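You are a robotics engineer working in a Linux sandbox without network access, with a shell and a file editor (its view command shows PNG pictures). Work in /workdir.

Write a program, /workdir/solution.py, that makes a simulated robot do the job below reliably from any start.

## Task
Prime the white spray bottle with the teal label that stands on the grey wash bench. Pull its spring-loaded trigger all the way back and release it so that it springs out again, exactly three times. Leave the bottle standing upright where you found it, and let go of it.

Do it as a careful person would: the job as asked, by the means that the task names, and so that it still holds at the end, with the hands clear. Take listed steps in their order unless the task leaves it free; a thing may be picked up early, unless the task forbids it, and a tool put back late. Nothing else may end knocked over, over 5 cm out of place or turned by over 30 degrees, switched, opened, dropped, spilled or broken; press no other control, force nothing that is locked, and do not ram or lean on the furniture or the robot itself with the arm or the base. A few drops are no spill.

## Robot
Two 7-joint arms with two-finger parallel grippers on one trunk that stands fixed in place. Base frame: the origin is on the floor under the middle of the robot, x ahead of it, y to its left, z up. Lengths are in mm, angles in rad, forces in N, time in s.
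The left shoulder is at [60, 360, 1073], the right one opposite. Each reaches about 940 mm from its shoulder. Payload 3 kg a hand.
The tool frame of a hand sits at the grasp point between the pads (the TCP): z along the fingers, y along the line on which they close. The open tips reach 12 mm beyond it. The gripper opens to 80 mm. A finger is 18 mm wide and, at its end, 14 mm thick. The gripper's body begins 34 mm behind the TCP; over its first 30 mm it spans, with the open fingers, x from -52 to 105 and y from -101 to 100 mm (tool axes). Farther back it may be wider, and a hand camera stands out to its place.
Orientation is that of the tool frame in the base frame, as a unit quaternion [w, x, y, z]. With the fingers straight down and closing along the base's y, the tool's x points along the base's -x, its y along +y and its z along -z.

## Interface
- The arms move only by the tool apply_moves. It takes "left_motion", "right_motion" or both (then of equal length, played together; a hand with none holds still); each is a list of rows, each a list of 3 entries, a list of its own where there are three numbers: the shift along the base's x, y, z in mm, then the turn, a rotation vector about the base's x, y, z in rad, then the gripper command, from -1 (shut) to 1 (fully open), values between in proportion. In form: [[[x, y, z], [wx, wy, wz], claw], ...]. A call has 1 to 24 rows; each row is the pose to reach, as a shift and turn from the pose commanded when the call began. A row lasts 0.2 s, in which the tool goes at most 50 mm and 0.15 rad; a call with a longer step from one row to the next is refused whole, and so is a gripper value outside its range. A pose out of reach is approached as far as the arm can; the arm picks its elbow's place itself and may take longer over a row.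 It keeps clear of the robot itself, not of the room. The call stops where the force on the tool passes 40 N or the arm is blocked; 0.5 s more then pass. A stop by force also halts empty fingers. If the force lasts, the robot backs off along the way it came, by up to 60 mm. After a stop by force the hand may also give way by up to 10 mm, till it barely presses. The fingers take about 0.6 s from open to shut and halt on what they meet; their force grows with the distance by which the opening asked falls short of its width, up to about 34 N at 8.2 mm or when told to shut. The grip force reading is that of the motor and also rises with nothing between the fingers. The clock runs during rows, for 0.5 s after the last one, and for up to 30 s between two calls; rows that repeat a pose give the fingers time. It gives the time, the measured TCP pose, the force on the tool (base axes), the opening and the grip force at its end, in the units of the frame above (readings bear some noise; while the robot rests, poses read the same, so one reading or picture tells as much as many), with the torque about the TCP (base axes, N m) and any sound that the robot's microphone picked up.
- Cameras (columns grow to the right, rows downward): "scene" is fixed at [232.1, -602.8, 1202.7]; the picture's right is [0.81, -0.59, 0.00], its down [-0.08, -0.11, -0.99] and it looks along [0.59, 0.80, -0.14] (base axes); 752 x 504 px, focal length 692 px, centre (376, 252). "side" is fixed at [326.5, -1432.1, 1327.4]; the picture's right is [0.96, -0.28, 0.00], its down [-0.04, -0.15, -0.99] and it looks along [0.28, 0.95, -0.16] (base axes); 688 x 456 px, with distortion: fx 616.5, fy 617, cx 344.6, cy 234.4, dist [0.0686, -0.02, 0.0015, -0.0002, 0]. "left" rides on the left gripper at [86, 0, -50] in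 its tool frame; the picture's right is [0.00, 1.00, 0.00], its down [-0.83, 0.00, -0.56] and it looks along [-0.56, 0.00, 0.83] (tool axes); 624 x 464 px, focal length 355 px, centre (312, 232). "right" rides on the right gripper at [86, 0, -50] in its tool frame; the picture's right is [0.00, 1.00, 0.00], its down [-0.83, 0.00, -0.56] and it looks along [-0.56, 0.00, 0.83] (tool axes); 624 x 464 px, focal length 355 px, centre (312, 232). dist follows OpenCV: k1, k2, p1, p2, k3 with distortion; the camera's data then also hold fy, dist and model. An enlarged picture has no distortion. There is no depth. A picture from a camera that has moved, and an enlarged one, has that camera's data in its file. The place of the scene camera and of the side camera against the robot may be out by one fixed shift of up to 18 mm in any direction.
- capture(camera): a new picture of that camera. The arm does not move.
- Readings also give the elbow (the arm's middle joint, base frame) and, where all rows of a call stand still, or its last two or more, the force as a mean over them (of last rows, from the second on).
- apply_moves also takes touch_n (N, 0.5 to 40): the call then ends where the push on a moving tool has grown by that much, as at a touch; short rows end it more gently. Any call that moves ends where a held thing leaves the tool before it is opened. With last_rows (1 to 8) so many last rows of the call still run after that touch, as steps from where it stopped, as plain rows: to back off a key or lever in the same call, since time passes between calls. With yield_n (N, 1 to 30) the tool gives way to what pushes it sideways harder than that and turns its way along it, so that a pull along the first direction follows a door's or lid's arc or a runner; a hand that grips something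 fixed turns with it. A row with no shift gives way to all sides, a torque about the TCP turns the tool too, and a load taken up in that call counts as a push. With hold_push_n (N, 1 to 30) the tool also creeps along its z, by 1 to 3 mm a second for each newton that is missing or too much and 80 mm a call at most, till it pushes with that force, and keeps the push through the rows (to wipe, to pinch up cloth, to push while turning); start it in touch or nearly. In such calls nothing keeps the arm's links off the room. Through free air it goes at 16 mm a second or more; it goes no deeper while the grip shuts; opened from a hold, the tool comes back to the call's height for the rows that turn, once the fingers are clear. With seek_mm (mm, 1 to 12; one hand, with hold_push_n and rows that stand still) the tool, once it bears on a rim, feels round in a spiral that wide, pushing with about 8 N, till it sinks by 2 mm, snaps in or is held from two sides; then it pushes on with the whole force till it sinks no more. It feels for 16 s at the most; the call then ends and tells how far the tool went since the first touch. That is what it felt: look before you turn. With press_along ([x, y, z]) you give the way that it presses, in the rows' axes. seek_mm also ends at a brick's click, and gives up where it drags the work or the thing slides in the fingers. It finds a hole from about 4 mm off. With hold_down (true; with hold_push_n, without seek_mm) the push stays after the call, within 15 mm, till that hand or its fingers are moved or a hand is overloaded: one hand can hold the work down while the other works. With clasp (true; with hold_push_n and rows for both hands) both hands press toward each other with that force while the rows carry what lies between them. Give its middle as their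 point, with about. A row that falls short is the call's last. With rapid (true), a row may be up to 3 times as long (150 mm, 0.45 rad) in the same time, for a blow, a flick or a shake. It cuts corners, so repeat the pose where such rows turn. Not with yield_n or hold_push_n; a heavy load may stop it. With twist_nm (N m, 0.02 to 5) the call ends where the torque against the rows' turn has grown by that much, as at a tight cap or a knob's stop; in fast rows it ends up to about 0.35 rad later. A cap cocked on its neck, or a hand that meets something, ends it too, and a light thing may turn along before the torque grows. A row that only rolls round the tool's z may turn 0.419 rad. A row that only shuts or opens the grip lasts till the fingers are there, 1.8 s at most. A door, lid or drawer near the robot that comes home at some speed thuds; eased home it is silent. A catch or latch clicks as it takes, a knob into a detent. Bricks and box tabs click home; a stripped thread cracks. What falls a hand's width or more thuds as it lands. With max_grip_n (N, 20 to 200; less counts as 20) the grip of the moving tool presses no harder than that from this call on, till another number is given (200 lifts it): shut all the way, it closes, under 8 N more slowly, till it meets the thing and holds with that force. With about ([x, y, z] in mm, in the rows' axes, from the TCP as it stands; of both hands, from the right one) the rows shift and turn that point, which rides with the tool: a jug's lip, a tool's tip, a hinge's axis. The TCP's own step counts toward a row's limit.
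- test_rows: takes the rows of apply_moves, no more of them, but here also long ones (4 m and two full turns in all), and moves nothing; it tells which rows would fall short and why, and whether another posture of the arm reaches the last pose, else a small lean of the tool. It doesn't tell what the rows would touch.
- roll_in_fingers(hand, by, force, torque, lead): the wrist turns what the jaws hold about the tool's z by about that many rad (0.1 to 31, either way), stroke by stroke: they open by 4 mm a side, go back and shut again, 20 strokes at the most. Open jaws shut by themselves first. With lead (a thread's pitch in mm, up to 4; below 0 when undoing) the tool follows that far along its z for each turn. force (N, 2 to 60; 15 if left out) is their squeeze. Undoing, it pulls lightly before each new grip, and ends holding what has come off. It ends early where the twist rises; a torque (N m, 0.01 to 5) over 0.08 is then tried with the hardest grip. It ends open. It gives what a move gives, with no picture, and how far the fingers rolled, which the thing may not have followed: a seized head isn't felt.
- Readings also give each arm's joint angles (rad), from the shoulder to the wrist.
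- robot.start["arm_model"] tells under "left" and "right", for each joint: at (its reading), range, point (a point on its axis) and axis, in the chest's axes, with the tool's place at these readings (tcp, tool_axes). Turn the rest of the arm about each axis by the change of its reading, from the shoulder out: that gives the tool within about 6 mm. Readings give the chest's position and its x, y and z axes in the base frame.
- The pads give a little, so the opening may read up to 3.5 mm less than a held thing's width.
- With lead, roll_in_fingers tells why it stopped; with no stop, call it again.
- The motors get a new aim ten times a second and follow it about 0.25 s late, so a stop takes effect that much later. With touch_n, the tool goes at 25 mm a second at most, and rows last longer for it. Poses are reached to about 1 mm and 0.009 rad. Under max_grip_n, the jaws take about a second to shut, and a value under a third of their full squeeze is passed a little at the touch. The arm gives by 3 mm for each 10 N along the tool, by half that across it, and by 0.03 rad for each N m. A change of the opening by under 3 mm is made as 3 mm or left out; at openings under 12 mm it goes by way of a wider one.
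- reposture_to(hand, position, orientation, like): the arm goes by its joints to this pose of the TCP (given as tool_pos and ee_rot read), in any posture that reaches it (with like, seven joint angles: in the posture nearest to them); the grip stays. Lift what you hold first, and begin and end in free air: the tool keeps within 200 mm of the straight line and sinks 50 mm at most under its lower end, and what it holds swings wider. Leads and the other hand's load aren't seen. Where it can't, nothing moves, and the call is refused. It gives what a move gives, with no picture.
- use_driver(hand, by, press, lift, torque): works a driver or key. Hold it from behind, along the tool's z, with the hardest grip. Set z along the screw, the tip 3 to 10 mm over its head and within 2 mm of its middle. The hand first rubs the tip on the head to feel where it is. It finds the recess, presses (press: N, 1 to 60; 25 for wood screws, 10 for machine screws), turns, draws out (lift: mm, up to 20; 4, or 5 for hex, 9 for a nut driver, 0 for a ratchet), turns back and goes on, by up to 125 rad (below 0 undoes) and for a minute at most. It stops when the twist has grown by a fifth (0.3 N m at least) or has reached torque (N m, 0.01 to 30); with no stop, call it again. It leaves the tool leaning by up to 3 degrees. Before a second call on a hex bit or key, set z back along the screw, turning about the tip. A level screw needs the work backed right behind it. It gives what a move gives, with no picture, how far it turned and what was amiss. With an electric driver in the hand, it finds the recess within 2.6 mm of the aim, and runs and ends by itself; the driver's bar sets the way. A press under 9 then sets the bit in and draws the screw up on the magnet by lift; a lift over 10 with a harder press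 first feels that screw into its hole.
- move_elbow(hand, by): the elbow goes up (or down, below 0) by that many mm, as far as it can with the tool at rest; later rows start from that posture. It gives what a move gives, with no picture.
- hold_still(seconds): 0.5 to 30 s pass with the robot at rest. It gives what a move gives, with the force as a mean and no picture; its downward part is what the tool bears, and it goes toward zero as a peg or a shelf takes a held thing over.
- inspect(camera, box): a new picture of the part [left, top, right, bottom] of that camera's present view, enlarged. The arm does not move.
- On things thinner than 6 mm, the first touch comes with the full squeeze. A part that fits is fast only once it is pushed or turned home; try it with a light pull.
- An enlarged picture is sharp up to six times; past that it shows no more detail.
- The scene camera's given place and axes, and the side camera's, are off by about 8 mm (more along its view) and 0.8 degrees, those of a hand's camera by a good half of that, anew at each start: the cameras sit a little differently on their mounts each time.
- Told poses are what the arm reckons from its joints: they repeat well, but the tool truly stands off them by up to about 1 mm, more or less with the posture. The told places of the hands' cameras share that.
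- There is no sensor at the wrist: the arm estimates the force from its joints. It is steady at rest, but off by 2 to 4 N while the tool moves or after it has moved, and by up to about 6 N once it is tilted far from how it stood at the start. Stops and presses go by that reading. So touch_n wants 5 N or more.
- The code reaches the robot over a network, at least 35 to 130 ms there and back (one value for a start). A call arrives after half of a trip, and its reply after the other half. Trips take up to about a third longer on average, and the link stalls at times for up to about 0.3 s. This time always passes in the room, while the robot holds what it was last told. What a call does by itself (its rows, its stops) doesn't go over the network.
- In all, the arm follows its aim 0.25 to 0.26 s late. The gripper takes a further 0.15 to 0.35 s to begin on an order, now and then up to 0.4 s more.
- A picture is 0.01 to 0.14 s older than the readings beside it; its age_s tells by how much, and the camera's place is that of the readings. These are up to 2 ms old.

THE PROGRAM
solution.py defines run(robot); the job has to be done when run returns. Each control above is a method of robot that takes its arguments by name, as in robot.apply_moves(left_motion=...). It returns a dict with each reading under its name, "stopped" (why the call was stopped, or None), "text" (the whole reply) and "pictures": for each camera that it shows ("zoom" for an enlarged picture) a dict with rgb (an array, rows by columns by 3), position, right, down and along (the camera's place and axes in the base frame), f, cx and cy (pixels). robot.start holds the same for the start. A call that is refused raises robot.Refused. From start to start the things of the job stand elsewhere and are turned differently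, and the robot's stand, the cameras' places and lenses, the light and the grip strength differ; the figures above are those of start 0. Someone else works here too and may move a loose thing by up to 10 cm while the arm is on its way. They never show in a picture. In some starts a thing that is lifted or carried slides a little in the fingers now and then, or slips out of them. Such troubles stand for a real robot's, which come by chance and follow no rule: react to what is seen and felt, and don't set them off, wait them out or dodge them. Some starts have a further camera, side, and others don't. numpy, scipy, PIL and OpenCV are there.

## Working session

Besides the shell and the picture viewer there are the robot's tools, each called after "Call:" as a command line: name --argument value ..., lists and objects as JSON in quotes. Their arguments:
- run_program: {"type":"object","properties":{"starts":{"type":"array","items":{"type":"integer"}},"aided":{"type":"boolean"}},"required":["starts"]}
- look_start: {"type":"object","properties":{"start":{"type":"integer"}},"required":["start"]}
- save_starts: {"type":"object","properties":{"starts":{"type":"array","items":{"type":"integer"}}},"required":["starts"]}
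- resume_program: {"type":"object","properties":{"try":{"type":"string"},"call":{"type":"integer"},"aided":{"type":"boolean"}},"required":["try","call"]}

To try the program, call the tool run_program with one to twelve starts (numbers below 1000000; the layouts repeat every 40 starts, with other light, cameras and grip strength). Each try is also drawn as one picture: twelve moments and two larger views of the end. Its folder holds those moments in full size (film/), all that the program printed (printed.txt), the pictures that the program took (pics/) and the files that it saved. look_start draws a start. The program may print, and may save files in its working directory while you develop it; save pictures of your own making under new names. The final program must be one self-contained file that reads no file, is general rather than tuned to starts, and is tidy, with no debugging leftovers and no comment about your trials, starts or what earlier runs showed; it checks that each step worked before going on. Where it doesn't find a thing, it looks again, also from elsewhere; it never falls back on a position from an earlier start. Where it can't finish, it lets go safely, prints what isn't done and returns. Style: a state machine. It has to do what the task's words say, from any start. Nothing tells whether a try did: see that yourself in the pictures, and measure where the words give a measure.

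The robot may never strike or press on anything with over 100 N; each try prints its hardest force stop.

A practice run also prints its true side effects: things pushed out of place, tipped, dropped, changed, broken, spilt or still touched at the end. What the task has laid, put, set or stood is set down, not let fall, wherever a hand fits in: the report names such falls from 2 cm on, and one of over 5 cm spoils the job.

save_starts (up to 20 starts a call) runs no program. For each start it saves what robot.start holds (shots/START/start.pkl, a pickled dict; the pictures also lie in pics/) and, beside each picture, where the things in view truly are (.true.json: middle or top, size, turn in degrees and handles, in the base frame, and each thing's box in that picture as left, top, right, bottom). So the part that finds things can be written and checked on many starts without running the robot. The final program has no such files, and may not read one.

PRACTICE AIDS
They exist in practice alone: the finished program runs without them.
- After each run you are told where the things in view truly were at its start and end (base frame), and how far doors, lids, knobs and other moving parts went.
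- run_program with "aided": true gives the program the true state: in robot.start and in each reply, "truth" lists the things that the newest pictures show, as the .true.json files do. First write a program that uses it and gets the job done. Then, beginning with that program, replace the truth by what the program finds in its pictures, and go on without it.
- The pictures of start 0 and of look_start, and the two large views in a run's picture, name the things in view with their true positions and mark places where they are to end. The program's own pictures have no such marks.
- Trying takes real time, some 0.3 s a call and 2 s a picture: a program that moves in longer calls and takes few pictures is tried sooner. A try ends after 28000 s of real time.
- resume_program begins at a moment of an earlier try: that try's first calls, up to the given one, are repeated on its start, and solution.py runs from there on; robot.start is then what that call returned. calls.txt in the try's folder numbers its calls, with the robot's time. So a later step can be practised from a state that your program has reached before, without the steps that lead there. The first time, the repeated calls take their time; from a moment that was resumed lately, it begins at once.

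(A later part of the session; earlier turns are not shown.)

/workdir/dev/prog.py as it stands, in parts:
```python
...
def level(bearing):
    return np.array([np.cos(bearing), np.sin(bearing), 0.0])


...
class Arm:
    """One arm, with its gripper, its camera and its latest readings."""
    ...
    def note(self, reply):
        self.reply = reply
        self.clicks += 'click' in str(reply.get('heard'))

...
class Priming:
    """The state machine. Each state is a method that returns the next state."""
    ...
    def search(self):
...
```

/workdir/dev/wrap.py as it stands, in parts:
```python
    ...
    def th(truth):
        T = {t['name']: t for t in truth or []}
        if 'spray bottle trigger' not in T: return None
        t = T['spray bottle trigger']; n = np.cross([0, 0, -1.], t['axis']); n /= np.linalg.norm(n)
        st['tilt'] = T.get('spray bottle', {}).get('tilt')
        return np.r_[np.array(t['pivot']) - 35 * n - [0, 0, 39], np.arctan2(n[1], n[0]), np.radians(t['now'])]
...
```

Call:
run_program --starts '[120,121,123,125,126,127,128,129]' --aided true

```text
start 120: the program ran to its end; ended at 57 s after 46 calls; force stops 0; side effects: none; picture: runs/016_start120/film.png
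truly, at the start (base frame, mm): spray bottle trigger middle [842.0, 7.0, 1085.0], turned to -0.0 degrees (shut 0.0, open 20.0); washing machine start button middle [578.0, 246.0, 760.0], slid to -0.0 (shut 0.0, open 2.0); washing machine power button middle [504.0, 320.0, 760.0], slid to -0.0 (shut 0.0, open 2.0); washing machine program dial middle [389.0, 424.0, 776.0], turned to -0.0 degrees (shut 0.0, open 315.0); spray bottle middle [868.0, -19.0, 995.0], turned -45.0 degrees
truly, at the end (base frame, mm): spray bottle trigger middle [838.0, 9.0, 1085.0], turned to -0.0 degrees (shut 0.0, open 20.0); spray bottle middle [865.0, -17.0, 995.0], turned -44.0 degrees; nail brush middle [1068.0, -7.0, 877.0], turned -35.0 degrees; washing machine program dial middle [389.0, 424.0, 776.0], turned to -0.0 degrees (shut 0.0, open 315.0); washing machine power button middle [504.0, 320.0, 760.0], slid to -0.0 (shut 0.0, open 2.0)
truly, parts that move: spray bottle trigger turns from 0 (shut) to 20 (open) degrees: -0 at the start, -0 to 20 on the way, -0 at the end; washing machine start button slides from 0 (shut) to 2 (open) mm: -0 at the start, -0 to -0 on the way, -0 at the end; washing machine power button slides from 0 (shut) to 2 (open) mm: -0 at the start, -0 to -0 on the way, -0 at the end; washing machine program dial turns from 0 (shut) to 315 (open) degrees: -0 at the start, -0 to -0 on the way, -0 at the end
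Pull 1: jaws at 53.4 mm
Pull 2: jaws at 53.1 mm
Pull 3: jaws at 53.3 mm
Done: 3 pulls; the bottle stands free, 5 mm from where it stood.

start 121: the program ran to its end; ended at 58 s after 48 calls; force stops 0; side effects: none; picture: runs/016_start121/film.png
truly, at the start (base frame, mm): spray bottle trigger middle [807.0, -29.0, 1085.0], turned to -0.0 degrees (shut 0.0, open 20.0); spray bottle middle [833.0, -55.0, 995.0], turned -45.0 degrees; washing machine start button middle [543.0, 211.0, 760.0], slid to -0.0 (shut 0.0, open 2.0)
truly, at the end (base frame, mm): spray bottle trigger middle [802.0, -24.0, 1085.0], turned to -0.0 degrees (shut 0.0, open 20.0); spray bottle middle [827.0, -50.0, 995.0], turned -46.0 degrees; nail brush middle [1032.0, -42.0, 877.0], turned -35.0 degrees; hand towel middle [552.0, 580.0, 861.0], its own corners [[307.0, 525.0, 853.0], [314.0, 519.0, 859.0], [315.0, 514.0, 864.0], [323.0, 532.0, 870.0]], 26% lying open; washing machine program dial middle [353.0, 389.0, 776.0], turned to -0.0 degrees (shut 0.0, open 315.0)
truly, parts that move: spray bottle trigger turns from 0 (shut) to 20 (open) degrees: -0 at the start, -0 to 20 on the way, -0 at the end; washing machine start button slides from 0 (shut) to 2 (open) mm: -0 at the start, -0 to -0 on the way, -0 at the end; washing machine program dial turns from 0 (shut) to 315 (open) degrees: -0 at the start, -0 to -0 on the way, -0 at the end
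Pull 1: jaws at 53.3 mm
Pull 2: jaws at 53.3 mm
Pull 3: jaws at 53.5 mm
Done: 3 pulls; the bottle stands free, 7 mm from where it stood.

start 123: the program ran to its end; ended at 52 s after 46 calls; force stops 0; side effects: none; picture: runs/016_start123/film.png
truly, at the start (base frame, mm): spray bottle trigger middle [842.0, 7.0, 1085.0], turned to -0.0 degrees (shut 0.0, open 20.0); washing machine start button middle [578.0, 246.0, 760.0], slid to -0.0 (shut 0.0, open 2.0); washing machine power button middle [504.0, 320.0, 760.0], slid to -0.0 (shut 0.0, open 2.0); spray bottle middle [868.0, -19.0, 995.0], turned -45.0 degrees
truly, at the end (base frame, mm): spray bottle trigger middle [838.0, 8.0, 1085.0], turned to -0.0 degrees (shut 0.0, open 20.0); spray bottle middle [864.0, -17.0, 995.0], turned -44.0 degrees; nail brush middle [1068.0, -7.0, 877.0], turned -35.0 degrees; washing machine program dial middle [389.0, 424.0, 776.0], turned to -0.0 degrees (shut 0.0, open 315.0); washing machine power button middle [504.0, 320.0, 760.0], slid to -0.0 (shut 0.0, open 2.0)
truly, parts that move: spray bottle trigger turns from 0 (shut) to 20 (open) degrees: -0 at the start, -0 to 20 on the way, -0 at the end; washing machine start button slides from 0 (shut) to 2 (open) mm: -0 at the start, -0 to -0 on the way, -0 at the end; washing machine power button slides from 0 (shut) to 2 (open) mm: -0 at the start, -0 to -0 on the way, -0 at the end; washing machine program dial turns from 0 (shut) to 315 (open) degrees: -0 at the start, -0 to -0 on the way, -0 at the end
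Pull 1: jaws at 53.5 mm
Pull 2: jaws at 53.3 mm
Pull 3: jaws at 53.6 mm
Done: 3 pulls; the bottle stands free, 5 mm from where it stood.

start 125: the program ran to its end; ended at 52 s after 44 calls; force stops 0; side effects: none; picture: runs/016_start125/film.png
truly, at the start (base frame, mm): spray bottle trigger middle [842.0, 77.0, 1085.0], turned to -0.0 degrees (shut 0.0, open 20.0); spray bottle middle [868.0, 51.0, 995.0], turned -45.0 degrees; washing machine start button middle [578.0, 317.0, 760.0], slid to -0.0 (shut 0.0, open 2.0); washing machine power button middle [504.0, 391.0, 760.0], slid to -0.0 (shut 0.0, open 2.0)
truly, at the end (base frame, mm): spray bottle trigger middle [840.0, 78.0, 1085.0], turned to -0.0 degrees (shut 0.0, open 20.0); spray bottle middle [866.0, 52.0, 995.0], turned -45.0 degrees; nail brush middle [1068.0, 64.0, 877.0], turned -35.0 degrees; washing machine power button middle [504.0, 391.0, 760.0], slid to -0.0 (shut 0.0, open 2.0)
truly, parts that move: spray bottle trigger turns from 0 (shut) to 20 (open) degrees: -0 at the start, -0 to 20 on the way, -0 at the end; washing machine start button slides from 0 (shut) to 2 (open) mm: -0 at the start, -0 to -0 on the way, -0 at the end; washing machine power button slides from 0 (shut) to 2 (open) mm: -0 at the start, -0 to -0 on the way, -0 at the end
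Pull 1: jaws at 53.6 mm
Pull 2: jaws at 53.6 mm
Pull 3: jaws at 53.6 mm
Done: 3 pulls; the bottle stands free, 2 mm from where it stood.

start 126: the program ran to its end; ended at 58 s after 48 calls; force stops 0; side effects: none; picture: runs/016_start126/film.png
truly, at the start (base frame, mm): spray bottle trigger middle [842.0, 77.0, 1085.0], turned to -0.0 degrees (shut 0.0, open 20.0); spray bottle middle [868.0, 51.0, 995.0], turned -45.0 degrees; washing machine start button middle [578.0, 317.0, 760.0], slid to -0.0 (shut 0.0, open 2.0); washing machine power button middle [504.0, 391.0, 760.0], slid to -0.0 (shut 0.0, open 2.0)
truly, at the end (base frame, mm): spray bottle trigger middle [839.0, 79.0, 1085.0], turned to -0.0 degrees (shut 0.0, open 20.0); spray bottle middle [865.0, 53.0, 995.0], turned -45.0 degrees; nail brush middle [1068.0, 64.0, 877.0], turned -35.0 degrees; washing machine power button middle [504.0, 391.0, 760.0], slid to -0.0 (shut 0.0, open 2.0)
truly, parts that move: spray bottle trigger turns from 0 (shut) to 20 (open) degrees: -0 at the start, -0 to 20 on the way, -0 at the end; washing machine start button slides from 0 (shut) to 2 (open) mm: -0 at the start, -0 to -0 on the way, -0 at the end; washing machine power button slides from 0 (shut) to 2 (open) mm: -0 at the start, -0 to -0 on the way, -0 at the end
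Pull 1: jaws at 53.4 mm
Pull 2: jaws at 53.6 mm
Pull 3: jaws at 53.6 mm
Done: 3 pulls; the bottle stands free, 4 mm from where it stood.

start 127: the program ran to its end; ended at 51 s after 46 calls; force stops 0; side effects: none; picture: runs/016_start127/film.png
truly, at the start (base frame, mm): spray bottle trigger middle [877.0, -29.0, 1085.0], turned to -0.0 degrees (shut 0.0, open 20.0); washing machine start button middle [614.0, 211.0, 760.0], slid to -0.0 (shut 0.0, open 2.0); washing machine power button middle [539.0, 285.0, 760.0], slid to -0.0 (shut 0.0, open 2.0); spray bottle middle [903.0, -55.0, 995.0], turned -45.0 degrees; washing machine program dial middle [424.0, 389.0, 776.0], turned to -0.0 degrees (shut 0.0, open 315.0); hand towel middle [622.0, 580.0, 861.0], its own corners [[378.0, 525.0, 853.0], [385.0, 519.0, 859.0], [386.0, 514.0, 864.0], [394.0, 532.0, 870.0]], 26% lying open
truly, at the end (base frame, mm): spray bottle trigger middle [874.0, -27.0, 1085.0], turned to -0.0 degrees (shut 0.0, open 20.0); spray bottle middle [900.0, -53.0, 995.0], turned -45.0 degrees; nail brush middle [1103.0, -42.0, 877.0], turned -35.0 degrees; washing machine program dial middle [424.0, 389.0, 776.0], turned to -0.0 degrees (shut 0.0, open 315.0); hand towel middle [622.0, 580.0, 861.0], its own corners [[378.0, 525.0, 853.0], [385.0, 519.0, 859.0], [386.0, 514.0, 864.0], [394.0, 532.0, 870.0]], 26% lying open
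truly, parts that move: spray bottle trigger turns from 0 (shut) to 20 (open) degrees: -0 at the start, -0 to 20 on the way, -0 at the end; washing machine start button slides from 0 (shut) to 2 (open) mm: -0 at the start, -0 to -0 on the way, -0 at the end; washing machine power button slides from 0 (shut) to 2 (open) mm: -0 at the start, -0 to -0 on the way, -0 at the end; washing machine program dial turns from 0 (shut) to 315 (open) degrees: -0 at the start, -0 to -0 on the way, -0 at the end
Pull 1: jaws at 53.8 mm
Pull 2: jaws at 53.8 mm
Pull 3: jaws at 53.5 mm
Done: 3 pulls; the bottle stands free, 4 mm from where it stood.

start 128: the program ran to its end; ended at 53 s after 46 calls; force stops 0; side effects: none; picture: runs/016_start128/film.png
truly, at the start (base frame, mm): spray bottle trigger middle [807.0, -29.0, 1085.0], turned to -0.0 degrees (shut 0.0, open 20.0); spray bottle middle [833.0, -55.0, 995.0], turned -45.0 degrees; washing machine start button middle [543.0, 211.0, 760.0], slid to -0.0 (shut 0.0, open 2.0); washing machine power button middle [469.0, 285.0, 760.0], slid to -0.0 (shut 0.0, open 2.0); washing machine program dial middle [353.0, 389.0, 776.0], turned to -0.0 degrees (shut 0.0, open 315.0)
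truly, at the end (base frame, mm): spray bottle trigger middle [804.0, -27.0, 1085.0], turned to -0.0 degrees (shut 0.0, open 20.0); spray bottle middle [830.0, -52.0, 995.0], turned -45.0 degrees; nail brush middle [1032.0, -42.0, 877.0], turned -35.0 degrees; hand towel middle [552.0, 580.0, 861.0], its own corners [[307.0, 525.0, 853.0], [314.0, 519.0, 859.0], [315.0, 514.0, 864.0], [323.0, 532.0, 870.0]], 26% lying open; washing machine program dial middle [353.0, 389.0, 776.0], turned to -0.0 degrees (shut 0.0, open 315.0); washing machine power button middle [469.0, 285.0, 760.0], slid to -0.0 (shut 0.0, open 2.0)
truly, parts that move: spray bottle trigger turns from 0 (shut) to 20 (open) degrees: -0 at the start, -0 to 20 on the way, -0 at the end; washing machine start button slides from 0 (shut) to 2 (open) mm: -0 at the start, -0 to -0 on the way, -0 at the end; washing machine power button slides from 0 (shut) to 2 (open) mm: -0 at the start, -0 to -0 on the way, -0 at the end; washing machine program dial turns from 0 (shut) to 315 (open) degrees: -0 at the start, -0 to -0 on the way, -0 at the end
Pull 1: jaws at 53.8 mm
Pull 2: jaws at 53.4 mm
Pull 3: jaws at 53.8 mm
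Done: 3 pulls; the bottle stands free, 4 mm from where it stood.

start 129: the program ran to its end; ended at 58 s after 48 calls; force stops 0; side effects: none; picture: runs/016_start129/film.png
truly, at the start (base frame, mm): spray bottle trigger middle [842.0, 7.0, 1085.0], turned to -0.0 degrees (shut 0.0, open 20.0); washing machine start button middle [578.0, 246.0, 760.0], slid to -0.0 (shut 0.0, open 2.0); washing machine power button middle [504.0, 320.0, 760.0], slid to -0.0 (shut 0.0, open 2.0); washing machine program dial middle [389.0, 424.0, 776.0], turned to -0.0 degrees (shut 0.0, open 315.0); spray bottle middle [868.0, -19.0, 995.0], turned -45.0 degrees; hand towel middle [587.0, 616.0, 861.0], its own corners [[342.0, 560.0, 853.0], [349.0, 554.0, 859.0], [350.0, 549.0, 864.0], [359.0, 567.0, 870.0]], 26% lying open
truly, at the end (base frame, mm): spray bottle trigger middle [837.0, 11.0, 1085.0], turned to -0.0 degrees (shut 0.0, open 20.0); spray bottle middle [863.0, -15.0, 995.0], turned -45.0 degrees; nail brush middle [1068.0, -7.0, 877.0], turned -35.0 degrees; washing machine program dial middle [389.0, 424.0, 776.0], turned to -0.0 degrees (shut 0.0, open 315.0); washing machine power button middle [504.0, 320.0, 760.0], slid to -0.0 (shut 0.0, open 2.0)
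truly, parts that move: spray bottle trigger turns from 0 (shut) to 20 (open) degrees: -0 at the start, -0 to 20 on the way, -0 at the end; washing machine start button slides from 0 (shut) to 2 (open) mm: -0 at the start, -0 to -0 on the way, -0 at the end; washing machine power button slides from 0 (shut) to 2 (open) mm: -0 at the start, -0 to -0 on the way, -0 at the end; washing machine program dial turns from 0 (shut) to 315 (open) degrees: -0 at the start, -0 to -0 on the way, -0 at the end
Pull 1: jaws at 53.4 mm
Pull 2: jaws at 53.4 mm
Pull 3: jaws at 53.4 mm
Done: 3 pulls; the bottle stands free, 7 mm from where it stood.
```

```bash
cd /workdir && for d in runs/016_*; do echo == $d; grep -E "FIT|MOUNT" $d/out.txt | sed 's/\[.*\] ov/ov/' | tr '\n' ';' | sed 's/    FIT //g'; echo; grep -c click $d/out.txt; done
```

```text
== runs/016_start120
ov0.92 -2.5 4.4 5.0 y-2.8 a0.8;    MOUNT [ 2.3 -1.9  2.8  0.1  0.1 -0.1];ov0.94 -1.1 1.4 1.3 y-2.6 a-0.1;    MOUNT [ 2.2 -2.1  2.6  0.1  0.1 -0.1];ov0.92 -1.6 -0.7 0.6 y-0.6 a0.4;ov0.94 -2.1 -0.8 -0.3 y0.1 a0.1;ov0.90 -1.9 -1.1 -1.2 y0.8 a0.2;ov0.72 -2.4 -0.4 -1.1 y1.0 a-0.2;ov0.71 -2.0 0.2 -0.7 y-1.9 a20.8;ov0.75 -2.3 0.3 -1.0 y0.6 a-0.2;ov0.72 -2.1 -0.3 -1.6 y0.5 a21.0;ov0.77 -2.0 -0.2 -1.0 y0.6 a-0.2;ov0.71 -2.2 -0.3 -0.9 y2.6 a-0.3;ov0.73 -1.4 0.0 -1.7 y1.0 a20.7;ov0.78 -2.3 0.0 -0.8 y0.7 a-0.3;ov0.94 -1.8 -0.3 1.4 y-0.1 a0.1;ov0.94 -1.9 -0.3 1.3 y-0.3 a-0.0;
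3
== runs/016_start121
ov0.92 0.7 6.5 -6.0 y-4.0 a0.2;    MOUNT [-0.8  0.4 -2.1 -0.  -0.1 -0.3];ov0.94 0.2 -0.1 -2.2 y-0.4 a0.0;    MOUNT [-0.9  0.6 -1.9 -0.  -0.1 -0.3];ov0.94 0.3 1.1 -0.4 y-1.1 a-0.5;ov0.94 0.0 0.7 0.0 y-0.4 a-0.5;ov0.92 -0.0 0.4 -0.2 y-0.4 a-0.3;ov0.79 -0.2 0.8 -0.2 y-0.5 a-0.5;ov0.73 0.6 -0.9 -1.8 y1.9 a21.1;ov0.82 -0.4 -0.3 0.4 y-0.9 a-1.6;ov0.81 -0.6 -0.2 0.5 y-0.3 a-0.4;ov0.72 -0.0 -0.1 -0.5 y-0.7 a20.9;ov0.81 -0.7 0.4 0.7 y-0.3 a-0.4;ov0.78 -0.7 0.3 -0.5 y0.1 a20.9;ov0.81 -0.8 0.4 0.8 y-0.7 a-0.5;ov0.81 -1.3 0.4 0.7 y-0.6 a-0.6;ov0.95 -0.9 1.0 -0.8 y-1.3 a-0.5;ov0.95 -0.9 1.2 -0.7 y-1.5 a-0.2;
3
== runs/016_start123
ov0.91 -0.2 3.4 -1.0 y-2.3 a0.3;    MOUNT [ 1.  -1.3  3.3  0.  -0.1 -0.6];ov0.93 0.1 -0.1 -1.0 y0.2 a-0.2;    MOUNT [ 1.1 -1.4  3.4  0.1 -0.  -0.5];ov0.92 0.3 0.6 -0.1 y-0.2 a-0.3;ov0.94 -0.1 0.5 0.0 y0.2 a-0.3;ov0.90 -0.5 0.0 -0.5 y0.5 a-0.2;ov0.67 -0.5 0.0 -0.4 y0.9 a-0.0;ov0.73 0.1 -0.2 -1.0 y-0.4 a20.9;ov0.67 -1.0 0.2 -0.3 y-0.0 a-0.1;ov0.66 0.5 -0.3 -0.8 y-0.5 a21.2;ov0.69 -0.1 -0.1 -0.1 y-0.1 a-0.2;ov0.70 0.0 -0.0 -0.0 y0.9 a-0.1;ov0.69 0.1 0.7 0.3 y-0.5 a20.9;ov0.72 -0.5 -0.0 0.1 y0.1 a-0.2;ov0.92 0.2 0.9 0.4 y-1.0 a-0.4;ov0.93 0.3 1.0 0.4 y-1.0 a-0.4;
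3
== runs/016_start125
ov0.92 0.6 4.5 -3.4 y-2.5 a-1.1;    MOUNT [ 0.4  1.4  2.8 -0.  -0.  -0.4];ov0.94 0.2 1.5 -0.6 y0.2 a-0.0;    MOUNT [ 0.4  2.2  3.6 -0.1 -0.  -0.3];ov0.94 -0.4 1.5 1.5 y-0.5 a-0.5;ov0.94 -0.6 1.1 2.0 y0.1 a-0.5;ov0.94 -0.2 0.8 2.2 y0.3 a-0.4;ov0.85 -0.5 0.6 2.1 y-0.1 a-0.5;ov0.77 -0.9 0.6 1.8 y0.0 a20.7;ov0.84 -0.7 0.3 2.0 y-0.2 a-0.3;ov0.77 -0.1 0.5 0.9 y-0.8 a20.9;ov0.82 -0.4 0.5 2.0 y-0.1 a-0.4;ov0.75 -0.4 0.6 2.0 y0.7 a20.7;ov0.84 -0.3 0.5 2.1 y0.1 a-0.4;ov0.93 -0.1 1.5 2.1 y-0.0 a-0.5;ov0.93 -0.0 1.7 2.0 y-0.3 a-0.4;
3
== runs/016_start126
ov0.88 -0.2 5.9 -12.4 y1.1 a0.7;    MOUNT [-0.7  5.8 -7.8 -0.2 -0.1 -0.3];ov0.93 -0.2 0.6 -1.1 y1.8 a-0.2;    MOUNT [-0.7  5.9 -7.8 -0.2 -0.1 -0.4];ov0.95 -0.1 1.1 0.3 y-0.9 a-0.5;ov0.94 0.2 0.4 0.2 y-0.7 a-0.3;ov0.94 -0.1 0.2 0.3 y-0.3 a-0.4;ov0.75 0.2 -0.0 0.6 y-0.3 a-0.1;ov0.66 -0.7 -0.1 -0.2 y-0.4 a21.1;ov0.71 0.1 -0.2 0.8 y-0.2 a-0.2;ov0.76 0.1 0.1 0.9 y-0.0 a-0.3;ov0.71 0.3 -0.8 0.6 y-0.0 a20.8;ov0.78 -0.6 -0.4 1.0 y-0.6 a-0.5;ov0.73 -0.4 -0.7 0.9 y-0.4 a-0.3;ov0.70 0.3 -0.2 0.9 y-0.5 a20.9;ov0.74 0.4 -0.6 0.9 y-0.5 a-0.4;ov0.95 0.2 -0.3 -0.4 y-1.5 a-0.1;ov0.94 0.3 0.0 -0.4 y-1.7 a-0.2;
3
== runs/016_start127
ov0.93 -3.4 5.1 -8.4 y-11.5 a-0.4;    MOUNT [ 1.3  4.7  4.5 -0.1  0.1  0.2];ov0.92 0.5 -1.3 -0.4 y2.1 a0.3;    MOUNT [ 1.8  4.5  4.4 -0.1  0.1  0.3];ov0.96 0.2 2.1 0.9 y0.1 a-0.5;ov0.97 0.4 1.2 0.4 y0.3 a-0.5;ov0.93 0.2 1.1 0.7 y0.4 a-0.4;ov0.85 0.1 0.6 0.8 y-0.1 a-0.5;ov0.78 0.3 0.3 0.5 y-1.6 a20.7;ov0.84 0.3 0.1 0.7 y-0.3 a-0.6;ov0.76 0.2 -0.1 -0.5 y-0.2 a20.9;ov0.84 0.3 0.7 0.6 y-0.2 a-0.4;ov0.83 0.1 0.4 0.7 y-0.2 a-0.5;ov0.79 0.4 -0.1 0.6 y1.0 a20.9;ov0.84 0.2 0.3 0.5 y-0.3 a-0.6;ov0.95 0.5 1.1 0.5 y-0.2 a-0.3;ov0.94 0.5 1.5 0.4 y-0.2 a-0.4;
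3
== runs/016_start128
ov0.92 0.7 11.3 -3.4 y-3.4 a0.1;    MOUNT [-0.8  2.9 -8.7 -0.1 -0.1 -0.2];ov0.94 0.6 0.7 1.6 y-1.4 a-0.0;    MOUNT [-0.8  3.2 -8.3 -0.1 -0.1 -0.2];ov0.95 0.5 -0.5 1.5 y-0.4 a0.2;ov0.94 0.0 -0.3 1.1 y0.7 a-0.0;ov0.93 -0.1 -0.1 0.5 y0.9 a-0.1;ov0.79 -0.2 -0.1 0.4 y0.9 a-0.1;ov0.74 -0.6 -0.1 0.4 y1.3 a20.8;ov0.78 -0.1 0.2 0.4 y0.7 a-0.1;ov0.72 -0.3 -0.2 -0.5 y1.7 a21.1;ov0.82 -0.5 0.1 0.4 y0.8 a-0.0;ov0.82 -0.2 0.1 0.5 y0.9 a-0.0;ov0.75 -0.0 -0.4 0.2 y0.9 a20.9;ov0.81 -0.4 0.4 0.5 y0.7 a-0.1;ov0.94 0.3 0.4 2.6 y-0.3 a-0.1;ov0.95 0.4 0.5 2.5 y-0.1 a-0.1;
3
== runs/016_start129
ov0.90 5.7 -8.0 0.4 y-1.1 a1.6;    MOUNT [-3.8  1.9  8.5 -0.  -0.1  0.4];ov0.93 -0.4 0.7 0.1 y-0.1 a0.0;    MOUNT [-4.1  2.   8.7 -0.  -0.1  0.4];ov0.95 -0.7 0.3 0.6 y0.0 a-0.4;ov0.93 -0.9 0.3 0.0 y0.4 a-0.3;ov0.92 -1.1 0.2 0.3 y0.4 a-0.1;ov0.75 -0.9 -0.2 0.2 y-0.3 a-0.3;ov0.79 0.0 -0.2 -0.9 y-0.6 a21.2;ov0.76 -1.1 -0.2 -0.0 y-0.7 a-0.7;ov0.78 -1.2 -0.1 -0.1 y-0.4 a-0.3;ov0.77 0.6 -0.4 -0.8 y-1.2 a21.4;ov0.78 -0.5 -0.1 -0.1 y-0.6 a-1.0;ov0.76 -0.7 0.2 -0.2 y-0.3 a-0.3;ov0.77 -0.5 0.0 -1.1 y-1.1 a21.3;ov0.75 -0.8 -0.1 -0.1 y-0.4 a-0.2;ov0.96 -0.6 0.8 0.5 y-0.1 a-0.3;ov0.95 -0.4 1.1 0.7 y-0.4 a-0.3;
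3
```

View /workdir/runs/016_start121/film.png

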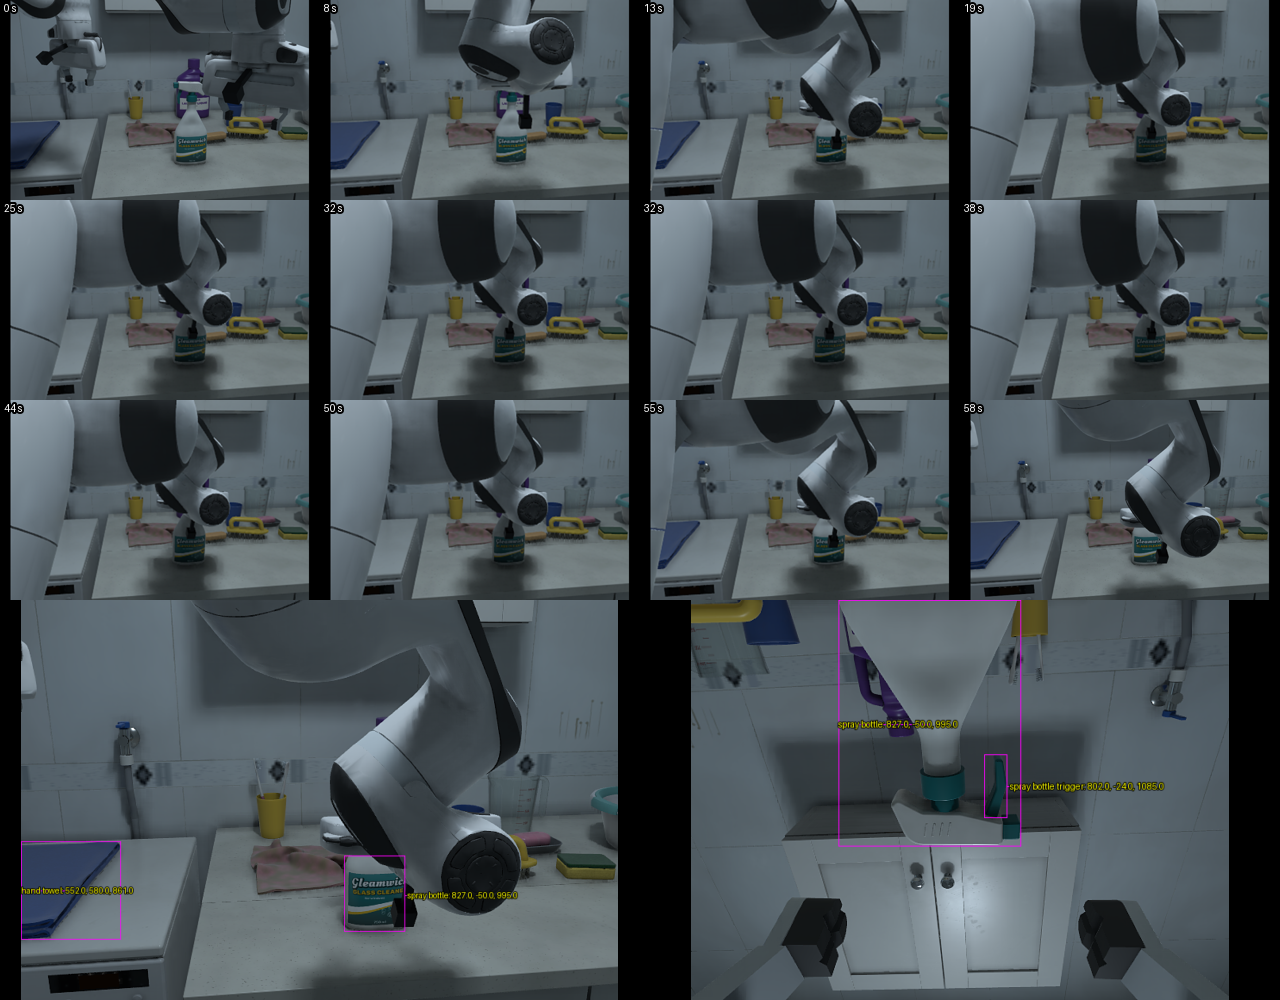

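```bash
cd /workdir && cat > dev/fault.py <<'EOF'


# ======== fault injection (development only)
import os as _os
_run2 = run
def run(robot):
    key = tuple(np.round(robot.start['right_tool_pos']).astype(int))
    name = SCEN.get(key, 'none'); print('scenario', name, key, _os.getcwd())
    g = globals(); fh, th, note, pull = g['find_head'], g['track_head'], Arm.note, Priming.pull
    n = Counter()
    def find(view):
        n['f'] += 1; h = fh(view)
        if name.startswith('moved'):
            k, a, b = map(int, name.split()[1:])
            if h is not None and n['f'] <= k: h = h + np.r_[a * level(np.pi / 4) + b * level(3 * np.pi / 4), 0, 0]
        if name.startswith('blind'):
            lo, hi = map(int, name.split()[1:])
            if lo <= n['f'] <= hi: return None
        return h
    def track(view, head):
        n['t'] += 1
        if name.startswith('lost'):
            lo, hi = map(int, name.split()[1:])
            if lo <= n['t'] <= hi: return None
        return th(view, head)
    def note2(self, reply):
        note(self, reply)
        if 'click' in str(reply.get('heard')): n['clicks'] += 1
        if name == 'deaf': self.clicks = 0
    g['find_head'], g['track_head'], Arm.note = find, track, note2
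    try: _run2(robot)
    finally:
        g['find_head'], g['track_head'], Arm.note = fh, th, note
        print('clicks heard', n['clicks'])
EOF
python3 - <<'EOF'
import pickle,glob,numpy as np
for d in sorted(glob.glob('/workdir/shots/*'),key=lambda s:int(s.split('/')[-1])):
    s=pickle.load(open(d+'/start.pkl','rb'))
    print(d.split('/')[-1],tuple(int(v) for v in np.round(s['right_tool_pos'])),end='; ')
EOF
```

```text
0 (518, -195, 1143); 1 (575, -250, 1123); 2 (586, -300, 1133); 3 (528, -235, 1182); 4 (496, -268, 1124); 5 (650, -237, 1119); 6 (537, -169, 1099); 7 (558, -319, 1167); 8 (575, -310, 1093); 9 (531, -259, 1164); 10 (628, -272, 1094); 11 (608, -275, 1120); 12 (517, -204, 1132); 13 (519, -272, 1095); 14 (638, -205, 1104); 15 (592, -204, 1106); 16 (512, -254, 1147); 17 (542, -333, 1091); 18 (488, -172, 1086); 19 (609, -212, 1143); 20 (622, -287, 1105); 21 (471, -291, 1135); 22 (482, -230, 1168); 23 (580, -207, 1160); 24 (522, -182, 1131); 25 (621, -295, 1165); 26 (611, -247, 1106); 27 (484, -267, 1168); 28 (573, -241, 1121); 29 (561, -219, 1098); 30 (490, -227, 1182); 31 (617, -255, 1161); 32 (619, -186, 1088); 33 (554, -330, 1169); 34 (471, -219, 1163); 35 (632, -254, 1134); 36 (608, -236, 1123); 37 (493, -256, 1110); 38 (508, -228, 1103); 39 (512, -301, 1100); 
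```

```bash
cd /workdir && (cat dev/prog.py dev/wrap.py dev/fault.py; cat <<'EOF'
SCEN = {(528, -235, 1182): 'moved 1 -70 70', (537, -169, 1099): 'moved 2 -30 -90', (558, -319, 1167): 'moved 3 -60 40', (575, -310, 1093): 'moved 4 -20 60',
        (531, -259, 1164): 'blind 1 7', (517, -204, 1132): 'blind 4 5', (519, -272, 1095): 'lost 3 8', (592, -204, 1106): 'deaf',
        (512, -254, 1147): 'blind 1 99', (542, -333, 1091): 'blind 6 7'}
EOF
) > solution.py
```

```text
(no output)
```

Call:
run_program --starts '[3,6,7,8,9,12,13,15,16,17]' --aided true

```text
start 3: the program ran to its end; ended at 60 s after 52 calls; force stops 0; side effects: none; picture: runs/017_start3/film.png
truly, at the start (base frame, mm): spray bottle trigger middle [842.0, 7.0, 1085.0], turned to -0.0 degrees (shut 0.0, open 20.0); washing machine power button middle [504.0, 320.0, 760.0], slid to -0.0 (shut 0.0, open 2.0); washing machine start button middle [578.0, 246.0, 760.0], slid to -0.0 (shut 0.0, open 2.0); washing machine program dial middle [389.0, 424.0, 776.0], turned to -0.0 degrees (shut 0.0, open 315.0)
truly, at the end (base frame, mm): spray bottle trigger middle [834.0, 13.0, 1085.0], turned to -0.0 degrees (shut 0.0, open 20.0); spray bottle middle [860.0, -13.0, 995.0], turned -45.0 degrees; nail brush middle [1068.0, -7.0, 877.0], turned -35.0 degrees; washing machine program dial middle [389.0, 424.0, 776.0], turned to -0.0 degrees (shut 0.0, open 315.0); washing machine power button middle [504.0, 320.0, 760.0], slid to -0.0 (shut 0.0, open 2.0)
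truly, parts that move: spray bottle trigger turns from 0 (shut) to 20 (open) degrees: -0 at the start, -0 to 20 on the way, -0 at the end; washing machine power button slides from 0 (shut) to 2 (open) mm: -0 at the start, -0 to -0 on the way, -0 at the end; washing machine start button slides from 0 (shut) to 2 (open) mm: -0 at the start, -0 to -0 on the way, -0 at the end; washing machine program dial turns from 0 (shut) to 315 (open) degrees: -0 at the start, -0 to -0 on the way, -0 at the end
scenario moved 1 -70 70 (np.int64(528), np.int64(-235), np.int64(1182)) /workdir/runs/017_start3
Pull 1: jaws at 53.3 mm
Pull 2: jaws at 53.5 mm
Pull 3: jaws at 53.3 mm
Done: 3 pulls; the bottle stands free, 11 mm from where it stood.
clicks heard 3

start 6: the program ran to its end; ended at 62 s after 54 calls; force stops 0; side effects: none; picture: runs/017_start6/film.png
truly, at the start (base frame, mm): spray bottle trigger middle [842.0, 77.0, 1085.0], turned to -0.0 degrees (shut 0.0, open 20.0); washing machine start button middle [578.0, 317.0, 760.0], slid to -0.0 (shut 0.0, open 2.0); washing machine power button middle [504.0, 391.0, 760.0], slid to -0.0 (shut 0.0, open 2.0); spray bottle middle [868.0, 51.0, 995.0], turned -45.0 degrees; hand towel middle [587.0, 686.0, 861.0], its own corners [[342.0, 631.0, 853.0], [349.0, 625.0, 859.0], [350.0, 620.0, 864.0], [359.0, 638.0, 870.0]], 26% lying open
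truly, at the end (base frame, mm): spray bottle trigger middle [832.0, 85.0, 1085.0], turned to -0.0 degrees (shut 0.0, open 20.0); spray bottle middle [858.0, 59.0, 995.0], turned -45.0 degrees; nail brush middle [1068.0, 64.0, 877.0], turned -35.0 degrees; washing machine power button middle [504.0, 391.0, 760.0], slid to -0.0 (shut 0.0, open 2.0)
truly, parts that move: spray bottle trigger turns from 0 (shut) to 20 (open) degrees: -0 at the start, -0 to 20 on the way, -0 at the end; washing machine start button slides from 0 (shut) to 2 (open) mm: -0 at the start, -0 to -0 on the way, -0 at the end; washing machine power button slides from 0 (shut) to 2 (open) mm: -0 at the start, -0 to -0 on the way, -0 at the end
scenario moved 2 -30 -90 (np.int64(537), np.int64(-169), np.int64(1099)) /workdir/runs/017_start6
Pull 1: jaws at 53.2 mm
Pull 2: jaws at 53.4 mm
Pull 3: jaws at 53.2 mm
Done: 3 pulls; the bottle stands free, 12 mm from where it stood.
clicks heard 3

start 7: the program ran to its end; ended at 60 s after 53 calls; force stops 0; side effects: none; picture: runs/017_start7/film.png
truly, at the start (base frame, mm): spray bottle trigger middle [877.0, -29.0, 1085.0], turned to -0.0 degrees (shut 0.0, open 20.0); washing machine start button middle [614.0, 211.0, 760.0], slid to -0.0 (shut 0.0, open 2.0); washing machine power button middle [539.0, 285.0, 760.0], slid to -0.0 (shut 0.0, open 2.0); washing machine program dial middle [424.0, 389.0, 776.0], turned to -0.0 degrees (shut 0.0, open 315.0)
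truly, at the end (base frame, mm): spray bottle trigger middle [874.0, -26.0, 1085.0], turned to -0.0 degrees (shut 0.0, open 20.0); spray bottle middle [900.0, -52.0, 995.0], turned -45.0 degrees; nail brush middle [1103.0, -42.0, 877.0], turned -35.0 degrees; washing machine program dial middle [424.0, 389.0, 776.0], turned to -0.0 degrees (shut 0.0, open 315.0); hand towel middle [623.0, 580.0, 861.0], its own corners [[378.0, 525.0, 853.0], [385.0, 519.0, 859.0], [386.0, 514.0, 864.0], [394.0, 532.0, 870.0]], 26% lying open
truly, parts that move: spray bottle trigger turns from 0 (shut) to 20 (open) degrees: -0 at the start, -0 to 20 on the way, -0 at the end; washing machine start button slides from 0 (shut) to 2 (open) mm: -0 at the start, -0 to -0 on the way, -0 at the end; washing machine power button slides from 0 (shut) to 2 (open) mm: -0 at the start, -0 to -0 on the way, -0 at the end; washing machine program dial turns from 0 (shut) to 315 (open) degrees: -0 at the start, -0 to -0 on the way, -0 at the end
scenario moved 3 -60 40 (np.int64(558), np.int64(-319), np.int64(1167)) /workdir/runs/017_start7
Pull 1: jaws at 53.7 mm
Pull 2: jaws at 53.5 mm
Pull 3: jaws at 53.7 mm
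Done: 3 pulls; the bottle stands free, 3 mm from where it stood.
clicks heard 3

start 8: the program ran to its end; ended at 62 s after 57 calls; force stops 0; side effects: none; picture: runs/017_start8/film.png
truly, at the start (base frame, mm): spray bottle trigger middle [807.0, -29.0, 1085.0], turned to -0.0 degrees (shut 0.0, open 20.0); washing machine start button middle [543.0, 211.0, 760.0], slid to -0.0 (shut 0.0, open 2.0); washing machine power button middle [469.0, 285.0, 760.0], slid to -0.0 (shut 0.0, open 2.0); spray bottle middle [833.0, -55.0, 995.0], turned -45.0 degrees; washing machine program dial middle [353.0, 389.0, 776.0], turned to -0.0 degrees (shut 0.0, open 315.0); face cloth middle [961.0, 193.0, 869.0], its own corners [[976.0, 374.0, 863.0], [789.0, 181.0, 863.0], [972.0, 41.0, 863.0], [1124.0, 168.0, 863.0]], 73% lying open; hand towel middle [552.0, 580.0, 861.0], its own corners [[307.0, 525.0, 853.0], [314.0, 519.0, 859.0], [315.0, 514.0, 864.0], [323.0, 532.0, 870.0]], 26% lying open
truly, at the end (base frame, mm): spray bottle trigger middle [803.0, -26.0, 1085.0], turned to -0.0 degrees (shut 0.0, open 20.0); spray bottle middle [828.0, -52.0, 995.0], turned -46.0 degrees; nail brush middle [1032.0, -42.0, 877.0], turned -35.0 degrees; hand towel middle [552.0, 580.0, 861.0], its own corners [[307.0, 525.0, 853.0], [314.0, 519.0, 859.0], [315.0, 514.0, 864.0], [323.0, 532.0, 870.0]], 26% lying open; washing machine program dial middle [353.0, 389.0, 776.0], turned to -0.0 degrees (shut 0.0, open 315.0); washing machine power button middle [469.0, 285.0, 760.0], slid to -0.0 (shut 0.0, open 2.0)
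truly, parts that move: spray bottle trigger turns from 0 (shut) to 20 (open) degrees: -0 at the start, -0 to 20 on the way, -0 at the end; washing machine start button slides from 0 (shut) to 2 (open) mm: -0 at the start, -0 to -0 on the way, -0 at the end; washing machine power button slides from 0 (shut) to 2 (open) mm: -0 at the start, -0 to -0 on the way, -0 at the end; washing machine program dial turns from 0 (shut) to 315 (open) degrees: -0 at the start, -0 to -0 on the way, -0 at the end
scenario moved 4 -20 60 (np.int64(575), np.int64(-310), np.int64(1093)) /workdir/runs/017_start8
Pull 1: jaws at 53.5 mm
Pull 2: jaws at 53.5 mm
Pull 3: jaws at 53.5 mm
Done: 3 pulls; the bottle stands free, 5 mm from where it stood.
clicks heard 3

start 9: the program ran to its end; ended at 94 s after 70 calls; force stops 0; side effects: none; picture: runs/017_start9/film.png
truly, at the start (base frame, mm): spray bottle trigger middle [842.0, 7.0, 1085.0], turned to -0.0 degrees (shut 0.0, open 20.0); washing machine start button middle [578.0, 246.0, 760.0], slid to -0.0 (shut 0.0, open 2.0); washing machine power button middle [504.0, 320.0, 760.0], slid to -0.0 (shut 0.0, open 2.0); washing machine program dial middle [389.0, 424.0, 776.0], turned to -0.0 degrees (shut 0.0, open 315.0)
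truly, at the end (base frame, mm): spray bottle trigger middle [836.0, 12.0, 1085.0], turned to -0.0 degrees (shut 0.0, open 20.0); spray bottle middle [862.0, -14.0, 995.0], turned -45.0 degrees; nail brush middle [1068.0, -7.0, 877.0], turned -35.0 degrees; washing machine program dial middle [389.0, 424.0, 776.0], turned to -0.0 degrees (shut 0.0, open 315.0); washing machine power button middle [504.0, 320.0, 760.0], slid to -0.0 (shut 0.0, open 2.0)
truly, parts that move: spray bottle trigger turns from 0 (shut) to 20 (open) degrees: -0 at the start, -0 to 20 on the way, -0 at the end; washing machine start button slides from 0 (shut) to 2 (open) mm: -0 at the start, -0 to -0 on the way, -0 at the end; washing machine power button slides from 0 (shut) to 2 (open) mm: -0 at the start, -0 to -0 on the way, -0 at the end; washing machine program dial turns from 0 (shut) to 315 (open) degrees: -0 at the start, -0 to -0 on the way, -0 at the end
scenario blind 1 7 (np.int64(531), np.int64(-259), np.int64(1164)) /workdir/runs/017_start9
Pull 1: jaws at 53.6 mm
Pull 2: jaws at 53.5 mm
Pull 3: jaws at 53.5 mm
Done: 3 pulls; the bottle stands free, 8 mm from where it stood.
clicks heard 3

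start 12: the program ran to its end; ended at 68 s after 58 calls; force stops 0; side effects: none; picture: runs/017_start12/film.png
truly, at the start (base frame, mm): spray bottle trigger middle [842.0, 77.0, 1085.0], turned to -0.0 degrees (shut 0.0, open 20.0); washing machine start button middle [578.0, 317.0, 760.0], slid to -0.0 (shut 0.0, open 2.0); washing machine power button middle [504.0, 391.0, 760.0], slid to -0.0 (shut 0.0, open 2.0); spray bottle middle [868.0, 51.0, 995.0], turned -45.0 degrees; washing machine program dial middle [389.0, 495.0, 776.0], turned to -0.0 degrees (shut 0.0, open 315.0)
truly, at the end (base frame, mm): spray bottle trigger middle [837.0, 80.0, 1085.0], turned to -0.0 degrees (shut 0.0, open 20.0); spray bottle middle [863.0, 54.0, 995.0], turned -44.0 degrees; nail brush middle [1068.0, 64.0, 877.0], turned -35.0 degrees; washing machine power button middle [504.0, 391.0, 760.0], slid to -0.0 (shut 0.0, open 2.0)
truly, parts that move: spray bottle trigger turns from 0 (shut) to 20 (open) degrees: -0 at the start, -0 to 20 on the way, -0 at the end; washing machine start button slides from 0 (shut) to 2 (open) mm: -0 at the start, -0 to -0 on the way, -0 at the end; washing machine power button slides from 0 (shut) to 2 (open) mm: -0 at the start, -0 to -0 on the way, -0 at the end; washing machine program dial turns from 0 (shut) to 315 (open) degrees: -0 at the start, -0 to -0 on the way, -0 at the end
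scenario blind 4 5 (np.int64(517), np.int64(-204), np.int64(1132)) /workdir/runs/017_start12
Setback in LINE_UP: the bottle is not in view
Pull 1: jaws at 53.7 mm
Pull 2: jaws at 53.7 mm
Pull 3: jaws at 53.4 mm
Done: 3 pulls; the bottle stands free, 6 mm from where it stood.
clicks heard 3

start 13: the program ran to its end; ended at 78 s after 70 calls; force stops 0; side effects: none; picture: runs/017_start13/film.png
truly, at the start (base frame, mm): spray bottle trigger middle [877.0, -29.0, 1085.0], turned to -0.0 degrees (shut 0.0, open 20.0); washing machine start button middle [614.0, 211.0, 760.0], slid to -0.0 (shut 0.0, open 2.0); spray bottle middle [903.0, -55.0, 995.0], turned -45.0 degrees; washing machine power button middle [539.0, 285.0, 760.0], slid to -0.0 (shut 0.0, open 2.0)
truly, at the end (base frame, mm): spray bottle trigger middle [872.0, -25.0, 1085.0], turned to -0.0 degrees (shut 0.0, open 20.0); spray bottle middle [898.0, -51.0, 995.0], turned -45.0 degrees; nail brush middle [1103.0, -42.0, 877.0], turned -35.0 degrees; washing machine program dial middle [424.0, 389.0, 776.0], turned to -0.0 degrees (shut 0.0, open 315.0); hand towel middle [622.0, 580.0, 861.0], its own corners [[378.0, 525.0, 853.0], [385.0, 519.0, 859.0], [386.0, 514.0, 864.0], [394.0, 532.0, 870.0]], 26% lying open
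truly, parts that move: spray bottle trigger turns from 0 (shut) to 20 (open) degrees: -0 at the start, -0 to 20 on the way, -0 at the end; washing machine start button slides from 0 (shut) to 2 (open) mm: -0 at the start, -0 to -0 on the way, -0 at the end; washing machine power button slides from 0 (shut) to 2 (open) mm: -0 at the start, -0 to -0 on the way, -0 at the end; washing machine program dial turns from 0 (shut) to 315 (open) degrees: -0 at the start, -0 to -0 on the way, -0 at the end
scenario lost 3 8 (np.int64(519), np.int64(-272), np.int64(1095)) /workdir/runs/017_start13
Pull 1: jaws at 53.3 mm
Setback in CENTRE: the head is not between the jaws
Pull 2: jaws at 53.6 mm
Pull 3: jaws at 53.8 mm
Done: 3 pulls; the bottle stands free, 7 mm from where it stood.
clicks heard 3

start 15: the program ran to its end; ended at 51 s after 46 calls; force stops 0; side effects: none; picture: runs/017_start15/film.png
truly, at the start (base frame, mm): spray bottle trigger middle [842.0, 7.0, 1085.0], turned to -0.0 degrees (shut 0.0, open 20.0); washing machine start button middle [578.0, 246.0, 760.0], slid to -0.0 (shut 0.0, open 2.0); washing machine power button middle [504.0, 320.0, 760.0], slid to -0.0 (shut 0.0, open 2.0); spray bottle middle [868.0, -19.0, 995.0], turned -45.0 degrees; washing machine program dial middle [389.0, 424.0, 776.0], turned to -0.0 degrees (shut 0.0, open 315.0)
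truly, at the end (base frame, mm): spray bottle trigger middle [838.0, 9.0, 1085.0], turned to -0.0 degrees (shut 0.0, open 20.0); spray bottle middle [864.0, -17.0, 995.0], turned -45.0 degrees; nail brush middle [1068.0, -7.0, 877.0], turned -35.0 degrees; washing machine program dial middle [389.0, 424.0, 776.0], turned to -0.0 degrees (shut 0.0, open 315.0); washing machine power button middle [504.0, 320.0, 760.0], slid to -0.0 (shut 0.0, open 2.0)
truly, parts that move: spray bottle trigger turns from 0 (shut) to 20 (open) degrees: -0 at the start, -0 to 20 on the way, -0 at the end; washing machine start button slides from 0 (shut) to 2 (open) mm: -0 at the start, -0 to -0 on the way, -0 at the end; washing machine power button slides from 0 (shut) to 2 (open) mm: -0 at the start, -0 to -0 on the way, -0 at the end; washing machine program dial turns from 0 (shut) to 315 (open) degrees: -0 at the start, -0 to -0 on the way, -0 at the end
scenario deaf (np.int64(592), np.int64(-204), np.int64(1106)) /workdir/runs/017_start15
Pull 1: jaws at 53.6 mm
Pull 2: jaws at 53.6 mm
Pull 3: jaws at 53.3 mm
Done: 3 pulls; the bottle stands free, 5 mm from where it stood.
clicks heard 3

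start 16: the program ran to its end; ended at 38 s after 26 calls; force stops 0; side effects: none; picture: runs/017_start16/film.png
truly, at the start (base frame, mm): spray bottle trigger middle [842.0, 7.0, 1085.0], turned to -0.0 degrees (shut 0.0, open 20.0); washing machine start button middle [578.0, 246.0, 760.0], slid to -0.0 (shut 0.0, open 2.0); washing machine power button middle [504.0, 320.0, 760.0], slid to -0.0 (shut 0.0, open 2.0)
truly, at the end (base frame, mm): spray bottle trigger middle [842.0, 7.0, 1085.0], turned to -0.0 degrees (shut 0.0, open 20.0); spray bottle middle [868.0, -19.0, 995.0], turned -45.0 degrees
truly, parts that move: spray bottle trigger turns from 0 (shut) to 20 (open) degrees: -0 at the start, -0 to -0 on the way, -0 at the end; washing machine start button slides from 0 (shut) to 2 (open) mm: -0 at the start, -0 to -0 on the way, -0 at the end; washing machine power button slides from 0 (shut) to 2 (open) mm: -0 at the start, -0 to -0 on the way, -0 at the end; washing machine program dial turns from 0 (shut) to 315 (open) degrees: -0 at the start, -0 to -0 on the way, -0 at the end
scenario blind 1 99 (np.int64(512), np.int64(-254), np.int64(1147)) /workdir/runs/017_start16
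Not done: 0 of 3 pulls were made (no upright spray bottle was found).
clicks heard 0

start 17: the program ran to its end; ended at 62 s after 54 calls; force stops 0; side effects: none; picture: runs/017_start17/film.png
truly, at the start (base frame, mm): spray bottle trigger middle [807.0, -29.0, 1085.0], turned to -0.0 degrees (shut 0.0, open 20.0); washing machine start button middle [543.0, 211.0, 760.0], slid to -0.0 (shut 0.0, open 2.0); washing machine power button middle [469.0, 285.0, 760.0], slid to -0.0 (shut 0.0, open 2.0); spray bottle middle [833.0, -55.0, 995.0], turned -45.0 degrees
truly, at the end (base frame, mm): spray bottle trigger middle [803.0, -27.0, 1085.0], turned to -0.0 degrees (shut 0.0, open 20.0); spray bottle middle [829.0, -52.0, 995.0], turned -45.0 degrees; hand towel middle [552.0, 580.0, 861.0], its own corners [[307.0, 525.0, 853.0], [314.0, 519.0, 859.0], [315.0, 514.0, 864.0], [323.0, 532.0, 870.0]], 26% lying open; washing machine program dial middle [353.0, 389.0, 776.0], turned to -0.0 degrees (shut 0.0, open 315.0); washing machine power button middle [469.0, 285.0, 760.0], slid to -0.0 (shut 0.0, open 2.0)
truly, parts that move: spray bottle trigger turns from 0 (shut) to 20 (open) degrees: -0 at the start, -0 to 20 on the way, -0 at the end; washing machine start button slides from 0 (shut) to 2 (open) mm: -0 at the start, -0 to -0 on the way, -0 at the end; washing machine power button slides from 0 (shut) to 2 (open) mm: -0 at the start, -0 to -0 on the way, -0 at the end; washing machine program dial turns from 0 (shut) to 315 (open) degrees: -0 at the start, -0 to -0 on the way, -0 at the end
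scenario blind 6 7 (np.int64(542), np.int64(-333), np.int64(1091)) /workdir/runs/017_start17
Pull 1: jaws at 53.2 mm
Pull 2: jaws at 53.7 mm
Pull 3: jaws at 53.5 mm
Setback in CHECK: the bottle is not in view
Done: 3 pulls; the bottle stands free, 5 mm from where it stood.
clicks heard 3
```

```bash
cd /workdir && echo "mount none:"; grep -c "MOUNT None" runs/01[12367]_*/out.txt | grep -v ":0"; echo "fit none:"; grep -c "FIT None" runs/01[12367]_*/out.txt | grep -v ":0"; python3 - <<'EOF'
import glob,re,collections,numpy as np
D=collections.defaultdict(list)
for f in glob.glob('runs/01[12367]_*/out.txt'):
    st=None
    for l in open(f):
        if re.match(r'^[A-Z_]+$',l.strip()): st=l.strip()
        m=re.search(r'ov([0-9.]+)',l)
        if m and 'FIT' in l: D[st].append((float(m.group(1)),f.split('/')[1]))
for k,v in D.items():
    v.sort(); print(k,len(v),v[:4],'median',v[len(v)//2][0])
EOF
```

```text
mount none:
runs/017_start15/out.txt:1
fit none:
runs/017_start16/out.txt:4
runs/017_start9/out.txt:5
SEARCH 59 [(0.75, '017_start16'), (0.75, '017_start9'), (0.77, '017_start16'), (0.83, '017_start16')] median 0.9
APPROACH 52 [(0.9, '017_start8'), (0.91, '012_start52'), (0.91, '017_start13'), (0.91, '017_start6')] median 0.93
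LINE_UP 144 [(0.87, '012_start47'), (0.88, '012_start61'), (0.88, '017_start6'), (0.9, '011_start58')] median 0.94
CENTRE 233 [(0.67, '016_start123'), (0.67, '016_start123'), (0.69, '016_start123'), (0.7, '013_start109')] median 0.79
PULL 132 [(0.66, '012_start52'), (0.66, '013_start109'), (0.66, '016_start123'), (0.66, '016_start126')] median 0.76
CHECK 63 [(0.91, '017_start3'), (0.92, '012_start57'), (0.92, '013_start106'), (0.92, '016_start123')] median 0.94
```

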